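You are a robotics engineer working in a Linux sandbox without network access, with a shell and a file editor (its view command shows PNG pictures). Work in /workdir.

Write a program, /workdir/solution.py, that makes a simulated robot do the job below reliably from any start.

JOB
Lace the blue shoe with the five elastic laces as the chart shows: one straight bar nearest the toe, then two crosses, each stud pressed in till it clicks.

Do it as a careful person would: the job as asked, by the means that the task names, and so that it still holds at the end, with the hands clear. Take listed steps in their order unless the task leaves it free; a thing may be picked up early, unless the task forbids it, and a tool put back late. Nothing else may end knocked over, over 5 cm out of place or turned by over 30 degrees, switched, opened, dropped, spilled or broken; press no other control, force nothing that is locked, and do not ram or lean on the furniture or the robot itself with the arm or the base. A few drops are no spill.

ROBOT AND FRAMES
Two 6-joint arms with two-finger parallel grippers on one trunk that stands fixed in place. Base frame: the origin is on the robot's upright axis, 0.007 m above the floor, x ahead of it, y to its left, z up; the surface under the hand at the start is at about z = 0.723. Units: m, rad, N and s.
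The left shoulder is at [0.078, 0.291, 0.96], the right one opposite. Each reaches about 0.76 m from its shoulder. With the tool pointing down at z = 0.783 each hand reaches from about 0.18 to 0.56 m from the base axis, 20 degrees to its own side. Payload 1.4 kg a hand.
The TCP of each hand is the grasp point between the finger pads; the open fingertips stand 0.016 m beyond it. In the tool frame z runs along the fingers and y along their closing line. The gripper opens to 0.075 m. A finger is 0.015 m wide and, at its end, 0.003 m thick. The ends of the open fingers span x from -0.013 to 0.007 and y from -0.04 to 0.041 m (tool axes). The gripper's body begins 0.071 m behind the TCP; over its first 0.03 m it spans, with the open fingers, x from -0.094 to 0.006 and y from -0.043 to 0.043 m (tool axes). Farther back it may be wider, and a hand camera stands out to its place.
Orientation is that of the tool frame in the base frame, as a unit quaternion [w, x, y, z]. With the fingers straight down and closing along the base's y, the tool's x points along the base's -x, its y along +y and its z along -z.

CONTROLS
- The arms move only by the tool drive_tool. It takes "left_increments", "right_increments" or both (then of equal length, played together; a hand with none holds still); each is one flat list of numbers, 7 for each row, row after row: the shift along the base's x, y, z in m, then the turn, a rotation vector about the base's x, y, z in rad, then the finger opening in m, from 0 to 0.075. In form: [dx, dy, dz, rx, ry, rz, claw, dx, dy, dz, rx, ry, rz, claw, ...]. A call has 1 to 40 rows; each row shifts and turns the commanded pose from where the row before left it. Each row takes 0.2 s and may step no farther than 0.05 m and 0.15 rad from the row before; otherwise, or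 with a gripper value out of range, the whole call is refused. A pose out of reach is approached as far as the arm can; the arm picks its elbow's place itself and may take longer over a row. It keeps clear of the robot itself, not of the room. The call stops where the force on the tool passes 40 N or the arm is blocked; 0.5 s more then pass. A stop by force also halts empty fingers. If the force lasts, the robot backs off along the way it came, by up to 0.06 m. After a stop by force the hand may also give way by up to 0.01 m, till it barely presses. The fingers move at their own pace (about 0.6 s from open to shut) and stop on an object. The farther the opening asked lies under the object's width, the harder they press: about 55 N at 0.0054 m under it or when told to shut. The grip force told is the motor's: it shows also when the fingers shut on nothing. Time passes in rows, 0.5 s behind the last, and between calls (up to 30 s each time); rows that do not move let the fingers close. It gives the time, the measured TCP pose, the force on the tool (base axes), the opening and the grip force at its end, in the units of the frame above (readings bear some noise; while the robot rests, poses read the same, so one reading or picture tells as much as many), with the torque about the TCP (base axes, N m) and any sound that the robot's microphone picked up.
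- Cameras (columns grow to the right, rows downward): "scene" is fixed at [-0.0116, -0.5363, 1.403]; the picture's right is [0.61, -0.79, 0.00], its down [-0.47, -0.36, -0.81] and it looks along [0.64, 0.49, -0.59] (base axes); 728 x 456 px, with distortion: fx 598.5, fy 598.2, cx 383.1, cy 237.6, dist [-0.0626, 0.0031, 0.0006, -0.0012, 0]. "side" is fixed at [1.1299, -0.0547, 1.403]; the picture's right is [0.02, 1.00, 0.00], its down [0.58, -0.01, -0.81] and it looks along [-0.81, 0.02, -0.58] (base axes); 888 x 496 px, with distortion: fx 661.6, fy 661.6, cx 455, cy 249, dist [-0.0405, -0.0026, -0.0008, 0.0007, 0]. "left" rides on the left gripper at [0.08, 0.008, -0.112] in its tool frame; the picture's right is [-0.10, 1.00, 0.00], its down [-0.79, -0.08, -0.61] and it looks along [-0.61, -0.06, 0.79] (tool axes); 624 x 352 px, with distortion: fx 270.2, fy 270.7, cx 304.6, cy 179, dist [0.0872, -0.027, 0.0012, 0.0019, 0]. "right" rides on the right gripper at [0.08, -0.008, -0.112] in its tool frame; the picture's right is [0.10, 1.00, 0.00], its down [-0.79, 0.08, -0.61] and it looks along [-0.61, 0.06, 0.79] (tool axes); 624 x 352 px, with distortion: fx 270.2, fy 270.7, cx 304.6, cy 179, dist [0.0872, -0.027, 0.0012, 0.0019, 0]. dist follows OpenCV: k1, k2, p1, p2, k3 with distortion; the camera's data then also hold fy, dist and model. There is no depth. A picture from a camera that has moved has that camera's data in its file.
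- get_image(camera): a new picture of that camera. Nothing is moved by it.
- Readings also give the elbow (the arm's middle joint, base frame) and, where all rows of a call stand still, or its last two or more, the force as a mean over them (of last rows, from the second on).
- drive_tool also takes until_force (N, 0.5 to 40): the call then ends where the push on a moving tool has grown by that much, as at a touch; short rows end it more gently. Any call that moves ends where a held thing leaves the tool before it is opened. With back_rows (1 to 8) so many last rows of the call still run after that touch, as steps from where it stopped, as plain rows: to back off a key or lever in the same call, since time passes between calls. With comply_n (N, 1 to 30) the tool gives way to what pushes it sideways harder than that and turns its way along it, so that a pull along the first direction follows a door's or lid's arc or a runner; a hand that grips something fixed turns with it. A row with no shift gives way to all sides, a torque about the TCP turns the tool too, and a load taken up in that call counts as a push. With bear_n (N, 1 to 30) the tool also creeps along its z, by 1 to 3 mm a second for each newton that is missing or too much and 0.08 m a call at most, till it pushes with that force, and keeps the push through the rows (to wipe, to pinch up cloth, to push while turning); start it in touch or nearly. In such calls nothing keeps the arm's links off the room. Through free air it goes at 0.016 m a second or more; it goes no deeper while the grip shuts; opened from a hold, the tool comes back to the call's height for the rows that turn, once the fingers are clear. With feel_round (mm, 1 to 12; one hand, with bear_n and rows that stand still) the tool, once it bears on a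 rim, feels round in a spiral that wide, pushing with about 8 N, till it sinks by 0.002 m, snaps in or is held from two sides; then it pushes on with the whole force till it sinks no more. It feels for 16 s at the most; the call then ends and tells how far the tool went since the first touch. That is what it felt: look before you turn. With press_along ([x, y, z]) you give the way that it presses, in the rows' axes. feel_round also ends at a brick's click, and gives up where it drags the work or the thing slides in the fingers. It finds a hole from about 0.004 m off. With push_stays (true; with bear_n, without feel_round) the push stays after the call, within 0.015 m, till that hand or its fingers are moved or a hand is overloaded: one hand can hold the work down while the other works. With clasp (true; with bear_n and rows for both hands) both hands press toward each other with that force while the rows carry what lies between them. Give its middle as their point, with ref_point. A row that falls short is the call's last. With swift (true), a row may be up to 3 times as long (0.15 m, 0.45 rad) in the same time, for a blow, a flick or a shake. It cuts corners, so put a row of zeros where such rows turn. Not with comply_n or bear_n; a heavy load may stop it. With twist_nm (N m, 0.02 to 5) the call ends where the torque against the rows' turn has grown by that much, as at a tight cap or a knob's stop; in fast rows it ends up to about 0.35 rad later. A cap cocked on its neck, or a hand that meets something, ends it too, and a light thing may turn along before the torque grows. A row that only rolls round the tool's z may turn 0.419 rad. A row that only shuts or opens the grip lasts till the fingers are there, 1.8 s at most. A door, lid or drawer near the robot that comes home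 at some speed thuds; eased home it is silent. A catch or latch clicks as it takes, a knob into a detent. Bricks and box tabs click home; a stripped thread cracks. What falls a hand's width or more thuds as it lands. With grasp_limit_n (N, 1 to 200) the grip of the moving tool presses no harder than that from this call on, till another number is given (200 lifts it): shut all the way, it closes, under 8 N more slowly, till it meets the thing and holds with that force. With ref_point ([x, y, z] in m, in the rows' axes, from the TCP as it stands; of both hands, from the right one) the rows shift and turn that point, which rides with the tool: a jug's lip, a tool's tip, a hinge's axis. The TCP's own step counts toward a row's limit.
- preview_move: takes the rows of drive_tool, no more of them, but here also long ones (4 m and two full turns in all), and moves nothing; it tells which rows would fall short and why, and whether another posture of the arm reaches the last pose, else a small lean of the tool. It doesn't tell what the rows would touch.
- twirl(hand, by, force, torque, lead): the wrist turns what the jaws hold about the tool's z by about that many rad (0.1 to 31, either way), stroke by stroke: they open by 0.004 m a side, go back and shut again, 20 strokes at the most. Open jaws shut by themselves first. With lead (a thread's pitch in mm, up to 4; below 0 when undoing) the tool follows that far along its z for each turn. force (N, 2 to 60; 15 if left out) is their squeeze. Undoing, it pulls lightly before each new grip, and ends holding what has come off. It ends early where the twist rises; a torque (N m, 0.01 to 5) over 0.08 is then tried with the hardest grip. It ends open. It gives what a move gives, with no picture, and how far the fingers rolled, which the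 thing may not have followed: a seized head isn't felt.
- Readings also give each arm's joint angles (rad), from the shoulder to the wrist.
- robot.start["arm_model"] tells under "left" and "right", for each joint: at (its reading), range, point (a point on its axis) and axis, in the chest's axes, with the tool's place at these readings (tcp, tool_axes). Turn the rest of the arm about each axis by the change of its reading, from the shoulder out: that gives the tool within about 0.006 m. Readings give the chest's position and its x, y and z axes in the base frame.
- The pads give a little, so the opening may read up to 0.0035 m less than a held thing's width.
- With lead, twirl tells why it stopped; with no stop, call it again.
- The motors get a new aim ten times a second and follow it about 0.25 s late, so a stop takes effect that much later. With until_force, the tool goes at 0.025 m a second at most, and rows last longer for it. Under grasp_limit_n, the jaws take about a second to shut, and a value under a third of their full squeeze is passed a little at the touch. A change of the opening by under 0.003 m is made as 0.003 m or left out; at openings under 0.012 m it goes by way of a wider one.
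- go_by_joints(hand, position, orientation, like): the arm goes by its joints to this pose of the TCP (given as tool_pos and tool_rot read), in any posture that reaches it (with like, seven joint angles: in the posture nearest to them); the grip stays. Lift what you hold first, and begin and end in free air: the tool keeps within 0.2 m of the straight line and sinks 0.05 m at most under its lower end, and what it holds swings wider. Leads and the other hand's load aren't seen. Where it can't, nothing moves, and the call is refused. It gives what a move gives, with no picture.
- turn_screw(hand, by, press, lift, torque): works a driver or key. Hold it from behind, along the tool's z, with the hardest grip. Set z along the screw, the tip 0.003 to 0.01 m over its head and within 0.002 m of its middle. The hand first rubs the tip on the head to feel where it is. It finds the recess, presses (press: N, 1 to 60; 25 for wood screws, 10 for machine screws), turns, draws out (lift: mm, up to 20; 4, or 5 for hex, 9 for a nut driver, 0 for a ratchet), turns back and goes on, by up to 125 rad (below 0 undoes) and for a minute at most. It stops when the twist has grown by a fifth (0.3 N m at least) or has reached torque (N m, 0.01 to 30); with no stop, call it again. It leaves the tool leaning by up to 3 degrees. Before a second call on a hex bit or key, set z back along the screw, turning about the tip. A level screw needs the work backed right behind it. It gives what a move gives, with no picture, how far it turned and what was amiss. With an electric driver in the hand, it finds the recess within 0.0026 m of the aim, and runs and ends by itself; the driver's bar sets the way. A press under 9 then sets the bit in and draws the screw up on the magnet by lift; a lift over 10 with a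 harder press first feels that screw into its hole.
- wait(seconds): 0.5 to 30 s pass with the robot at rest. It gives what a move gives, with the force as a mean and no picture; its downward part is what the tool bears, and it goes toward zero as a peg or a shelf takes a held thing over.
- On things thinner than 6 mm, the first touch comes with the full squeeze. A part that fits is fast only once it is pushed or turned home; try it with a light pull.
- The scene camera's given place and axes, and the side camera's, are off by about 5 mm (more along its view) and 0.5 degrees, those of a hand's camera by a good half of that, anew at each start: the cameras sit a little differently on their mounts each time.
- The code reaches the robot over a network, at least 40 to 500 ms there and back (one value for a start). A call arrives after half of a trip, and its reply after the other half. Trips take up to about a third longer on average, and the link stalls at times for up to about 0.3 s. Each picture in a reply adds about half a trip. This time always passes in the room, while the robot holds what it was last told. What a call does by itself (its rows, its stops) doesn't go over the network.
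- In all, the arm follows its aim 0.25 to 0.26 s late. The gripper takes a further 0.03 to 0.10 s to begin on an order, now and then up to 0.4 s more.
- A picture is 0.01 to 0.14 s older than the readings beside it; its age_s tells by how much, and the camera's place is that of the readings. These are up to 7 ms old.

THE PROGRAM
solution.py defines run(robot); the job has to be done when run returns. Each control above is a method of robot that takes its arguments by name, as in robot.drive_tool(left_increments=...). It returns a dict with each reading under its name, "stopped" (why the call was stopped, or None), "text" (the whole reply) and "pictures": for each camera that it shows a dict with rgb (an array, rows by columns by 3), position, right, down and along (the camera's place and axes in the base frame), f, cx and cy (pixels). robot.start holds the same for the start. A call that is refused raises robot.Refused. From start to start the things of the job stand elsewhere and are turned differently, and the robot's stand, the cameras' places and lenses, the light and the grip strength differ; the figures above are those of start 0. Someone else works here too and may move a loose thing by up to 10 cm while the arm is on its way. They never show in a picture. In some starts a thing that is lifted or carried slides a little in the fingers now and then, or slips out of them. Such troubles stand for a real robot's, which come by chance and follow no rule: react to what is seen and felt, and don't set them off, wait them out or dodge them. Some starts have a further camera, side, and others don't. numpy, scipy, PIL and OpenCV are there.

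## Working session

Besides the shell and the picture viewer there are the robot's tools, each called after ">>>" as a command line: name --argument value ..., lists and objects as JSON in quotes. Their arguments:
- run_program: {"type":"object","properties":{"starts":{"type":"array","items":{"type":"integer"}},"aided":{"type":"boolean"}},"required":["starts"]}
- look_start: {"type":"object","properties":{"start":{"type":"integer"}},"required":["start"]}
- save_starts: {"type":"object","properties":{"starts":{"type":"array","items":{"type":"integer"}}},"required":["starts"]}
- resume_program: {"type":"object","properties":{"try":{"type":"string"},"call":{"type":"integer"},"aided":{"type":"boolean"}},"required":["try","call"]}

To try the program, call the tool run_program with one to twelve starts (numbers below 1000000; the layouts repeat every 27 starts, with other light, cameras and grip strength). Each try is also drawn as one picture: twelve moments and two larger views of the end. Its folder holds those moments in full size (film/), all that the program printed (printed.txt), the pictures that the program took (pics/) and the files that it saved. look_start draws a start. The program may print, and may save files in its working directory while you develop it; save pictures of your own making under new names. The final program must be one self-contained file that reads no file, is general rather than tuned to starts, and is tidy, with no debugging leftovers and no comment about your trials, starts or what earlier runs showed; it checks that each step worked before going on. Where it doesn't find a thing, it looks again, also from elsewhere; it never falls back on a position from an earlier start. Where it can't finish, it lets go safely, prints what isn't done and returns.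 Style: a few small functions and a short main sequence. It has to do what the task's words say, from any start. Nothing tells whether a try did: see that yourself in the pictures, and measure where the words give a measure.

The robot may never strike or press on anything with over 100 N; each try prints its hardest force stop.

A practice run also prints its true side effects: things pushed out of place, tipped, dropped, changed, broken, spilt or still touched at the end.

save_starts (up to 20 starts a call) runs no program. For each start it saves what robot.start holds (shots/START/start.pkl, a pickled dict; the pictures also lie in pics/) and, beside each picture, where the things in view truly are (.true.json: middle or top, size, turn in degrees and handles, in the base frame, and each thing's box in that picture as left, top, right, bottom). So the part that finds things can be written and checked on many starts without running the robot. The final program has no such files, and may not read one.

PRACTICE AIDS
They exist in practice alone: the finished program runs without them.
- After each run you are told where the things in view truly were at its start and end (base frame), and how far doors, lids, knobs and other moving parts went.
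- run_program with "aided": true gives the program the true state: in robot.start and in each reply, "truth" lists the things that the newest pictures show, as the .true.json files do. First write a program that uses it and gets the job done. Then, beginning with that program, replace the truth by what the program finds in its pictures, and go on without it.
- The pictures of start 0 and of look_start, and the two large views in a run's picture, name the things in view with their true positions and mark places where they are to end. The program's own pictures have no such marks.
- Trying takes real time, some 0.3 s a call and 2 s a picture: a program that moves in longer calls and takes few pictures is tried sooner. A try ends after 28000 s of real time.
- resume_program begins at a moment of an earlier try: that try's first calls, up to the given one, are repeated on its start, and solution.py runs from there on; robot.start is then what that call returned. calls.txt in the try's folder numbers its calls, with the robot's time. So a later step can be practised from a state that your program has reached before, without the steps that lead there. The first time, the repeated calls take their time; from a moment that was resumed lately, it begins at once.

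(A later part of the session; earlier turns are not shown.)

```bash
cd /workdir && sed -n 1080,1640p solution.py
```

```text
    return GRASPS[best_of(0.4 * totals, "to take hold of the stud")]


def plan_pickup(job, arm, stud, sunk):
    """The best grasp for a loose stud; the fingers must not shut on a stud beside it as well."""
    tools = stud @ GRASPS.inverse()
    least = strain(job, arm, tools, arm.claw - 4 * MM, sunk)
    pinch = finger_distance(tools.inverse()(job.studs()(HEAD_POINTS).reshape(-1, 3)), 10 * MM).min(-1)
    missed = sum(np.exp(-(norm(rotvec(tools.R @ R.T)) / 0.35) ** 2) for R in job.missed)
    costs = least + 3 * np.exp(-pinch / (1.2 * MM)) + missed
    return choose_grasp(job, arm, costs, lambda k: plan_reach(job, arm, stud, tools[k], sunk)[0] - least[k])


def way_back(job, arm):
    """The clearest direction between the finger pads in which the hand can leave its place."""
    tool, angles = arm.pose, np.arange(-60, 61, 15) * DEG
    ways = turn(tool.y * angles[:, None]) @ -tool.z
    costs = sum(strain(job, arm, tool + far * ways, max(arm.claw, arm.width)) for far in (0.005, 0.015, 0.035))
    return ways[np.argmin(costs + 0.02 * angles ** 2)]


# ---------------------------------------------------------------- measuring the work

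ARM_ERRORS = [0.002, 0.012, 0.009, 0.045, 0.025, 0.04] + [0.5 * MM] * 3 + [0.004] * 3 + [0.003, 0.005]


def calibrate_arm(arm, thing, marks, sightings):
    """Fit the arm's errors and a level thing's pose to sightings of its marks: (view, {mark: pixel})."""
    def misses(x):
        arm.set_errors(x[4:])
        cameras = arm.true_pose(np.array([view.q for view, _ in sightings])) @ arm.mount
        points = slid(thing, x[:4])(marks)
        return np.vstack([view.at(cameras[k]).project(points[list(found)]) - list(found.values())
                          for k, (view, found) in enumerate(sightings)])

    x = fit(lambda x: misses(x) / 2.5, [0.05, 0.05, 0.03, 0.3] + ARM_ERRORS)
    return slid(thing, x[:4]), np.median(norm(misses(x)))


def parked(arm, yaw):
    out = turn(UP * yaw) @ AHEAD
    return Pose(arm.base + 0.29 * out - 0.02 * UP, axes(0.45 * out - UP, -out))


def park(job, arm):
    travel(job, arm, parked(arm, 0.15 if arm is job.right else 0.35))
    arm.anchor()


def find_work(job):
    """Find the shoe and the holder roughly, looking round with both hands till they are plain to see."""
    views = [View(picture) for picture in job.robot.start["pictures"].values()]
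    for yaws in [(-0.4, -0.1), (-0.1, 0.3), (-0.7, -0.5)]:
        for arm, yaw in zip((job.left, job.right), yaws):
            arm.move(parked(arm, yaw), 0.03)
            views.append(arm.look())
        job.shoe, shoe_match = find_thing(views, shoe_looks(), TABLE + TABLE_BELOW_SHOE * UP)
        job.holder, holder_match = find_thing(views, holder_looks(job.stock), TABLE + TABLE_BELOW_HOLDER * UP)
        if min(shoe_match, holder_match) > 0.7:
            return
    raise Trouble("the shoe or the holder is nowhere to be seen")


def survey_fingers(job, arm):
    """Hold the open fingers over the bare table, to set the hand's camera right."""
    park(job, job.other(arm))
    for aside in (0.05, 0, 0.1, -0.05):
        bare = np.array([0.38, -arm.sign * aside, TABLE.p[2]])
        if calibrate_camera(arm, peek(job, arm, bare, 0.6 * unit(bare - arm.base) - UP, 0.09)):
            return
    raise Trouble(f"the {arm.side} camera does not show its fingers clearly")


def survey_shoe(job):
    """Look at the eyelets from all sides, which gives both the shoe's pose and the right arm's errors."""
    arm, sightings, miss = job.right, [], np.inf
    ways = [(0.7, 0, 0), (0.5, -0.5, 0), (1.2, -0.6, 0.5), (2.2, 0, 0), (1.2, 0.6, -0.5), (0.7, 0.6, 0.2),
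            (0.4, 0.6, 1.2), (0.1, 0, 0.6), (1.8, 0.8, 0.6), (1.8, -0.8, -0.6), (0.3, 0.5, -1), (0.4, -0.6, -1.2)]
    for ahead, aside, roll in ways * 2:
        view = peek(job, arm, job.shoe(INSTEP), job.shoe.R @ [ahead, aside, -1], 0.05 if sightings else 0.085, roll)
        found = find_eyelets(view, job.shoe, range(10), 22 if sightings else 60)
        if len(found) >= 4 and (sightings or {0, 4} <= {e % 5 for e in found}):
            sightings.append((view, found))
            job.shoe, miss = calibrate_arm(arm, job.shoe, EYELETS.p, sightings)
        if len(sightings) >= len(ways) and miss < 1:
            return
    raise Trouble("the eyelets cannot be made out")


def holder_view(job, arm, holder, steep, aside, roll=0, gap=0.11):
    """A picture of the laces in the holder, aimed beyond them so that the fingers hide none."""
    middle = holder(LEFT * HOLDER_STUDS.p[job.stock, 1].mean())
    out = unit((middle - arm.base) * [1, 1, 0])
    gap += max(norm(middle - arm.base) - 0.62, 0)
    return peek(job, arm, middle + 0.05 * out, out + aside * np.cross(UP, out) - steep * UP, gap, roll)


def survey_holder(job):
    """Look at the laces from several sides, which gives both the holder's pose and the left arm's errors."""
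    arm, sightings = job.left, []
    for steep, aside, roll in [(0.8, 0, 0), (0.8, -0.5, 0.5), (0.45, 0, 0), (0.8, 0.5, -0.5), (1.3, 0, 0)]:
        view = holder_view(job, arm, job.holder, steep, aside, roll, 0.11 if sightings else 0.15)
        if not sightings:
            job.holder = find_again(job, view, job.holder, holder_looks(job.stock), 0.03)
        found = find_heads(view, job.holder, list(range(10)), 22)
        if len(found) >= 5:
            sightings.append((view, found))
            job.holder, _ = calibrate_arm(arm, job.holder, HOLDER_STUDS.p, sightings)


def find_again(job, view, thing, looks, leeway=0.1 * MM):
    """Where a thing that may have been moved stands now, from this view and that of the scene camera."""
    scene = View(job.robot.get_image(camera="scene")["pictures"]["scene"])
    return find_thing([view, view, scene], looks, thing, (0.12, 0.12, 0.6), leeway)[0]


def check_holder(job):
    """See where the holder stands now; gives the laces in it that show."""
    holder = job.holder
    for steep, aside in [(0.6, 0), (0.7, 0), (0.9, 0.3), (0.45, -0.3)]:
        view = holder_view(job, job.left if holder.p[1] > -0.17 else job.right, holder, steep, aside)
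        found = find_heads(view, holder, job.stock + [k + 5 for k in job.stock], 22)
        if len(found) > 1.3 * len(job.stock):
            job.holder = realign(view, holder, HOLDER_STUDS.p, found, [0.02, 0.02, 0.2 * MM, 0.2])
            return [k for k in job.stock if k in found]
        holder = find_again(job, view, holder, holder_looks(job.stock)) if holder is job.holder else job.holder
    raise Trouble("the laces in the holder cannot be made out")


def align_shoe(job, view, shoe, span):
    """The shoe slid to where a picture shows its empty eyelets and seated studs, and those of each that show."""
    rings, heads = find_eyelets(view, shoe, range(10), span), {}
    for e in set(job.seated) - set(rings):
        with suppress(Trouble):
            heads[10 + e] = view.project(refind(view, shoe @ SEATED_STUDS[e], 0.4).p)
    marks = np.r_[EYELETS.p, SEATED_STUDS.p]
    return realign(view, shoe, marks, rings | heads, [0.01, 0.01, 0.1 * MM, 0.03]), rings, heads


def check_shoe(job):
    """See where the shoe stands now, and make sure that no eyelet that has clicked is empty."""
    job.right.claw = 0.075
    for ahead, span in [(0.6, 14), (0.9, 25), (0.5, 25), (0.7, 25)]:
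        view = peek(job, job.right, job.shoe(INSTEP), job.shoe.R @ [ahead, 0, -1], 0.045)
        shoe, rings, heads = align_shoe(job, view, align_shoe(job, view, job.shoe, span)[0], 8)
        if len(rings) + len(heads) >= 6:
            break
        if span > 14:
            job.shoe = find_again(job, view, job.shoe, shoe_looks())
    else:
        raise Trouble("the shoe cannot be made out")
    job.shoe = shoe
    if set(rings) & set(job.seated):
        job.seated, job.astray = [e for e in job.seated if e not in rings], job.shoe(INSTEP)
        raise Trouble("a stud has come out again")


def resting_places(job, near, reach):
    """Places within reach of a point where a loose stud's head may lie."""
    places = near + grid(*[np.linspace(-reach, reach, 90)] * 3)
    places = places[norm(places - near) < reach]
    places = places[abs(job.ground(places) - 0.009) < 0.011]
    return places[job.clearance(places) > np.minimum(job.ground(places) - MM, 3 * MM)]


def open_views(job, arm, place):
    """Three pictures of a place, from different sides on which it shows apart from the seated studs."""
    ways, views = sphere(300), []
    apart = job.from_studs(place + np.arange(-0.04, 0.02, 0.003)[:, None, None] * ways).min(0)
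    merit = (np.minimum(apart / (7 * MM), 1) + 2 * np.minimum(job.ground(place - 0.03 * ways) / 0.02, 1)
             + ways @ unit(place - arm.base - 0.3 * UP))
    for _ in range(3):
        way = ways[merit.argmax()]
        views.append(peek(job, arm, place, way, 0.025))
        merit[ways @ way > 0.8] = -np.inf
    return views


def find_loose(job, arm, targets, places):
    """The pose of a stud that lies at one of these places, seen from all sides, aiming at each target in turn."""
    arm.claw = 0.075
    for target, tilt in zip(targets, (1, 0.7, 1.3)):
        views = [peek(job, arm, target, job.shoe.R @ [ahead, aside, -tilt], 0.035)
                 for ahead, aside in [(0.4, 0), (0.6, 1.3), (2, 0), (0.6, -1.3)]]
        for place in spots(views, places, job.studs()(HEAD_POINTS)):
            clear = [view for view in views if job.in_sight(view, place)]
            likely = UP if place[2] < job.holder.p[2] - 0.006 else -UP
            stud, score = find_stud(clear if len(clear) > 1 else views, place, likely)
            if 0.5 < score < 0.87 and job.from_studs(stud.p) > 4.5 * MM:
                clear += open_views(job, arm, stud.p)
                stud, score = find_stud(clear, stud.p, likely)
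            if score > 0.7 and job.from_studs(stud.p) > 4.5 * MM:
                return stud
    raise Trouble("the loose stud cannot be made out")


def find_dropped(job):
    """Look in ever wider circles for a lace that has slipped from a hand: the nearer arm and a stud's place.

    Of its two studs, that is the one that was not tried last.
    """
    for aside in [0, *circle(0.1, 5), *circle(0.2, 9)]:
        level = job.holder.p[2] + 0.03
        near = np.clip(job.astray + aside, [0.28, -0.55, level], [job.holder.p[0] - 0.03, 0.55, level])
        arm = job.left if near[1] > -0.08 else job.right
        park(job, job.other(arm))
        arm.claw = 0.015
        view = peek(job, arm, near, unit(near - arm.base) - 0.5 * UP, 0.12)
        found = spots([view], resting_places(job, near, 0.14), job.studs()(HEAD_POINTS), 0.45, 0.035)
        if found:
            job.astray = max(found[:2], key=lambda place: norm(place - job.astray))
            return arm, job.astray
    raise Trouble("the dropped lace is nowhere to be seen")


# ---------------------------------------------------------------- taking studs

def check_held(arm, view=None):
    """Make sure that the stud is between the fingers, and measure how it sits there."""
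    if not arm.holding:
        raise Trouble(f"the {arm.side} hand holds no stud")
    view = (view or arm.look()).at(arm.mount)
    across = np.cross(LEFT, SIGHT)
    slides = np.arange(-6, 6, 0.2) * MM
    tries = Pose(arm.held.p * [1, 0, 1] + slides[:, None] * across, axes(arm.held.z * [1, 0, 1], arm.held.x))
    scores = stud_score(tries, [Patch(view, arm.held.p, 0.022)],
                        lambda points: (abs(points[..., 1]) < 4.2 * MM) * (np.arange(54) < 48))
    seen = tries[np.argmax(scores - (slides / 0.015) ** 2)]
    arm.held = seen


def close_on(job, arm, stud, grasp, sunk=0):
    """Bring the open fingers round a stud, correct the aim by looking on the way, and grip it."""
    _, tool, back = plan_reach(job, arm, stud, stud @ grasp.inverse(), sunk)
    around = stud.inverse() @ tool
    travel(job, arm, tool + 0.035 * back, sunk=sunk)
    for far, within in ((0.013, 3 * MM), (0.005, 1.8 * MM)):
        arm.settle(stud @ around + far * back, within)
        stud = refind(arm.look(), stud)
        if (norm(job.shoe(SEATED_STUDS.p[job.seated]) - stud.p) < 7 * MM).any():
            raise Trouble("the stud has been taken for a seated one")
    arm.settle(stud @ around, 0.9 * MM)
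    arm.held = arm.pose.inverse() @ stud
    arm.grip()
    check_held(arm)


def lift(job, arm):
    """Draw a lace straight up till it hangs free, and bring it nearer; the hand leans only as its reach demands."""
    out, leans = unit((arm.pose.p - arm.base) * [1, 1, 0]), np.linspace(-0.5, 0.5, 21)
    for shift in (0.015 * UP, 0.06 * UP, 0.05 * UP + 0.4 * (0.38 - arm.pose.p[0]) * AHEAD):
        tools = pointing(arm.pose(FINGERTIP) + shift, turn(np.outer(leans, np.cross(UP, out))) @ arm.pose.R)
        arm.move(tools[np.argmin(strain(job, arm, tools, arm.width, 3 * MM) + 3 * abs(leans))], norm(shift) / 4)


def let_go(job, arm):
    if arm.held is not None and job.astray is not None:
        job.astray = arm.pose(FINGERTIP)
    arm.release(max(arm.claw, min(arm.width + 5 * MM, 15 * MM)))
    arm.move(arm.pose + 0.025 * way_back(job, arm), 0.006)


def put_down(job, arm):
    """Lay the held lace on the bare table, drawing it out straight on the way down."""
    place = np.array([0.38, 0, job.holder.p[2] - 0.006])
    out = unit(place - arm.base)
    tool = pointing(place, axes(out - 0.6 * UP, -out))
    travel(job, arm, tool + (0.07 * UP + 0.04 * AHEAD))
    arm.move(tool, 0.008)
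    arm.claw = 0.035
    let_go(job, arm)


def take_from_holder(job):
    """Lift the handiest lace out of the holder by one of its studs, with the left hand if it reaches."""
    laces = check_holder(job)
    studs = job.holder @ HOLDER_STUDS[laces]
    tools = studs[:, None] @ GRASPS.inverse()
    costs = np.array([[strain(job, arm, tools[k], OPENING, MM) + extra + norm(studs.p[k] - arm.base)
                       for k in range(len(laces))] for arm, extra in ((job.left, 0), (job.right, 2))])
    costs += 3 * norm(tools.z - unit(0.7 * job.holder.x - UP)) ** 2
    side, k, _ = np.unravel_index(best_of(costs, "at the holder"), costs.shape)
    arm = (job.left, job.right)[side]
    park(job, job.other(arm))
    arm.claw = OPENING
    try:
        close_on(job, arm, studs[k], choose_grasp(job, arm, costs[side, k] - costs.min()), MM)
    except Blocked:
        job.holder += 1.5 * MM * UP  # the fingers have met it, so it stands higher than it looked
        raise
    job.stock.remove(laces[k])
    job.astray, job.laid = studs.p[k], False
    lift(job, arm)


def find_dangling(job, arm, dangling, tool):
    """The pose of the dangling stud, from two views between which no joint moves but the last."""
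    rolls = np.outer(np.linspace(-0.8, 0.8, 17), np.eye(6)[5])
    tools = arm.true_pose(arm.solve(tool + -0.04 * tool.z)[0] + rolls)
    costs = strain(job, arm, tools, arm.claw) + rolls[:, 5] ** 2
    travel(job, arm, tools[best_of(costs[:9] + costs[8:], "to look")])
    views = [arm.look()]
    arm.follow(arm.q + rolls[9:])
    views.append(arm.look())
    near = spots(views, dangling.p + grid(*[np.arange(-0.036, 0.036, 0.0015)] * 3))
    if not near:
        raise Trouble("the dangling stud cannot be made out")
    studs = [fit_stud([view], Pose(near[0], dangling.R), 2 * MM, [0.07, 0.04, 0.03])[0] for view in views]
    places = np.array([stud.p for stud in studs])
    return Pose(meeting(places, unit(places - [view.pose.p for view in views])), axes(studs[0].z + studs[1].z, UP))


def hand_over(job):
    """Hold a lace out by one stud with the left hand, and let the right hand take the stud that dangles."""
    left, right = job.left, job.right
    tools = meeting_places(job)[0] @ (GRASPS @ FROM_BELOW).inverse()
    oddness = 2 - GRASPS.z[:, 2] - abs(GRASPS.x[:, 1])
    grasp = choose_grasp(job, right, strain(job, right, tools, OPENING, other=Pose()) + oddness)
    cost, dangling, giving = plan_meeting(job, left.held, grasp)
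    if cost > 7:
        return put_down(job, left)
    tool = dangling @ (grasp @ FROM_BELOW).inverse()
    travel(job, left, giving)
    check_held(left)
    right.claw = OPENING + 5 * MM
    stud = find_dangling(job, right, dangling, tool)
    tools = stud @ (GRASPS @ FROM_BELOW).inverse()
    costs = strain(job, right, tools, OPENING) + 0.2 * norm(rotvec(tools.R @ tool.R.T)) ** 2 + oddness
    close_on(job, right, stud, choose_grasp(job, right, costs) @ FROM_BELOW)
    right.held += 1.5 * MM * SIGHT  # the upper finger pushes the stud out by its cord, partly unseen
    left.release(0.03)
    park(job, left)


def take_loose(job, arm, stud):
    """Grip a stud where it lies and ease it clear; one that may be stuck in the eyelet stays there."""
    sunk, arm.claw = np.clip(-job.ground(stud(STUD_POINTS)).min(), -2 * MM, 3 * MM), OPENING
    grasp = plan_pickup(job, arm, stud, sunk)
    job.missed.append(stud.R @ grasp.R.T)
    close_on(job, arm, stud, grasp, sunk)
    job.missed, job.stuck = [], job.in_hole(stud)
    if not job.stuck:
        ways = 0.01 * sphere(200)
        arm.move(arm.pose + ways[np.argmax(job.clearance(stud.p + ways) + 0.5 * ways @ (UP - 0.5 * stud.z))], 0.005)


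def take_from_shoe(job):
    """Pick up the free stud of the lace whose other stud is in the shoe."""
    anchor = EYELETS.p[PARTNERS[job.to_do[0]]]
    likely = job.shoe(anchor * [[1, -1.5, 1], [1, 0, 1], [1, 2, 0]])
    stud = find_loose(job, job.right, likely, resting_places(job, job.shoe(anchor), 0.072))
    if stud.z[2] < -0.8 and stud.x @ unit(job.anchor - stud.p) < 0.3:  # a neighbour has been taken for its cord
        stud = Pose(stud.p, axes(stud.z, job.anchor - stud.p))
    take_loose(job, job.right, stud)


def take_astray(job):
    """Pick up a lace that is neither in the holder nor fast in the shoe, if possible by a stud at the next eyelet."""
    arm, place = job.right, job.hole(-0.7 * PEG_TIP)
    try:
        stud = find_loose(job, arm, [place, place] if job.laid else [], resting_places(job, place, 0.015))
    except Trouble:
        arm, place = find_dropped(job)
        stud = find_loose(job, arm, [place, place], resting_places(job, place, 0.03))
    job.laid = job.in_hole(stud)
    take_loose(job, arm, stud)
    if not job.laid:
        lift(job, arm)


# ---------------------------------------------------------------- pressing studs in

def pressing(arm, tools, forces):
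    """Joint commands that make the held stud's tip push with these forces in these tool poses."""
    q = arm.solve(tools)[0]
    loads = np.c_[forces, np.cross(tools.R @ arm.held(PEG_TIP), forces)]
    return q + loads @ arm.jacobian(q[0] + arm.offset) / STIFFNESS


def press_in(job):
    """Press the held stud home from where it stands, harder and rocking it till it clicks or begins to topple.

    The push is aimed at the sole, so that it cannot tip the shoe.
    """
    arm = job.right
    stud = arm.pose @ arm.held
    local = job.shoe.inverse() @ stud
    on_sole = local.p - local.z * (local.p[2] + SOLE_BELOW_SHOE) / local.z[2]
    way = unit(job.shoe(on_sole.clip([-1, -0.024, -1], [1, 0.024, 1])) - stud.p)
    stages = np.array([(0, 6), (0, 16), (0, 24), (0, 31), (0, 37), (0.12, 36), (-0.12, 36), (0.22, 36), (-0.22, 36)])
    with suppress(Trouble):
        for before, stage in zip(stages, stages[1:]):
            leans, forces = np.linspace(before, stage, 8).T[..., None]
            tools = Pose(stud(PEG_TIP), turn(leans * arm.pose.y) @ stud.R) @ Pose(-PEG_TIP) @ arm.held.inverse()
            arm.drive(pressing(arm, tools, forces * way))
            gone = (stud.inverse() @ arm.pose @ arm.held)(PEG_TIP) - PEG_TIP
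            if arm.clicked or norm(gone[:2]) > (2 + 0.1 * stage[1]) * MM or gone[2] > 12 * MM:
                break
        arm.drive(np.linspace(arm.command, arm.q, 6)[1:])


def lay_across(job):
    """Lower a lace beyond the far row of eyelets; drawn across from there, its free stud tips up onto its peg."""
    cost, tool = plan_lay(job, job.right.held)
    best_of([cost], "to lay the lace on the shoe")
    travel(job, job.right, tool + 0.05 * UP)
    job.laid = True
    job.right.move(tool, 0.012)


def lay_anew(job):
    """Bring a stud that is badly held to just over its eyelet, with the twist and the slack taken out of its cord.

    The cord will straighten itself, but the stud is apt to lean as far as the cord is twisted.
    """
    arm, opening = job.right, 23 * MM
    twists, bends, sides, heights = grid(np.arange(-150, 151, 10) * DEG, np.linspace(0.1, 1.5, 8),
                                         np.arange(0, 360, 15) * DEG, [11 * MM, 15 * MM]).T[..., None]
    R = turn(bends * (LEFT * np.cos(sides) + UP * np.sin(sides))) @ turn(twists * AHEAD)
    slack = LACE_LENGTH + MM - norm(job.hole(-heights * UP) - job.anchor)[:, None] - 0.005 * (1 - np.cos(bends))
    tools = job.hole @ Pose(-heights * UP - np.minimum(slack, 6 * MM) * AHEAD, R) @ arm.held.inverse()
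    costs = strain(job, arm, tools, opening) + np.ravel(2 * twists ** 2 + 0.3 * bends ** 2 + 100 * heights)
    travel(job, arm, tools[best_of(costs / 3, "to lay the stud down")], 0.008)
    arm.claw = opening


def hover(job, stud):
    """Hold the stud short of this pose, where it leaves its eyelet in sight."""
    tool = stud @ job.right.held.inverse() + -0.015 * stud.z
    aside = tool.R @ np.cross(SIGHT, LEFT)
    travel(job, job.right, tool + np.clip(0.0135 + 0.02 * stud.z @ aside, 0, 0.013) * aside, 0.008, 2 * MM)


def aim(job, stud):
    """Look at the held stud and the eyelets; gives the tool pose that has the peg's tip at the mouth of the next."""
    arm = job.right
    view = arm.look()
    check_held(arm, view)
    found = find_eyelets(view, job.shoe, job.to_do, 10)
    shoe = realign(view, job.shoe, EYELETS.p, found, [2 * MM, 2 * MM, MM, 0.005])
    return Pose(shoe(EYELETS.p[job.to_do[0]]), stud.R) @ Pose(-PEG_TIP) @ arm.held.inverse()


def enter(job, tool):
    """Set the peg into the eyelet; where it slides off the rim instead, raise it and aim against the slide."""
    arm, hole = job.right, job.hole
    lowest = (hole.inverse() @ tool @ arm.held)(STUD_POINTS)[:, 2]
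    for tries_left in (2, 1, 0):
        arm.settle(tool + -(0.004 + lowest.max() - lowest[-1]) * hole.z, 1.2 * MM)
        arm.move(tool + 0.006 * hole.z, 0.002, free=False)
        gone = ((arm.pose @ arm.held)(PEG_TIP) - (tool @ arm.held)(PEG_TIP)) @ hole.R
        job.stuck = arm.clicked or norm(gone[:2]) < 3.4 * MM
        if job.stuck:
            return
        if tries_left:
            arm.move(arm.pose + -(gone[2] + 0.006) * hole.z, 0.003)
            tool += -1.2 * MM * hole.R @ unit(gone * [1, 1, 0])
    raise Trouble("the peg keeps missing its eyelet")


def insert(job):
    """Bring the held stud into the next eyelet, and press it home if the grip allows."""
    arm = job.right
    cost, stud, home = plan_seat(job, arm.held)
    if cost > 5.5:
        if job.laid and not job.stuck:
            lay_anew(job)
        raise Trouble("the stud cannot be brought to its eyelet in this grip")
    if not job.laid:
        lay_across(job)
    if job.stuck:
        arm.move(aim(job, stud) + 0.006 * job.hole.z, 0.002, free=False)
    else:
        hover(job, stud)
        enter(job, aim(job, stud))
    if home:
        press_in(job)


def seat(job):
    """Press the stud in the right hand into the next eyelet; if it will not go in, give it up for a new grip."""
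    arm, job.regrips = job.right, job.regrips + 1
    try:
        insert(job)
    except Trouble as trouble:
        print(f"Taking a new grip: {trouble}.")
        if arm.holding and not job.laid:
            return put_down(job, arm)
    if arm.clicked and job.stuck:
        job.seated, job.astray, job.regrips = job.seated + job.to_do[:1], None, 0
    job.stuck = arm.clicked = False
    let_go(job, arm)
    check_shoe(job)


# ---------------------------------------------------------------- the job

def advance(job):
    """Take the next step that brings a stud into the next eyelet."""
    if job.right.holding:
        seat(job)
    elif job.left.holding:
        hand_over(job)
    elif job.tethered:
        take_from_shoe(job)
    elif job.astray is not None:
        take_astray(job)
    else:
        take_from_holder(job)


def withdraw(job):
    """Take the empty hands out of the way."""
    for arm in (job.left, job.right):
        arm.read(job.robot.wait(seconds=0.5))
        if not arm.holding:
            for step in (let_go, park):
                with suppress(Trouble, job.robot.Refused):
                    step(job, arm)


def give_up(job, trouble):
    print(f"Not done: {len(job.to_do)} of the 10 studs are not in the shoe, because {trouble}.")
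    for arm in (job.left, job.right):
        with suppress(Trouble, job.robot.Refused):
            if arm.holding:
                (let_go if job.tethered else put_down)(job, arm)


def lace(job):
    """Fill the eyelets one by one."""
    for _ in range(90):
        try:
            advance(job)
        except (Trouble, job.robot.Refused) as trouble:
            print(f"Trying again: {trouble}.")
            withdraw(job)
        if not job.to_do:
            return
    raise Trouble("too many steps went wrong")


def run(robot):
    job = Job(robot)
    try:
        find_work(job)
        survey_fingers(job, job.left)
        survey_holder(job)
        survey_fingers(job, job.right)
        survey_shoe(job)
        lace(job)
        print("All ten studs have clicked home.")
    except (Trouble, robot.Refused) as trouble:
        give_up(job, trouble)
    withdraw(job)
```

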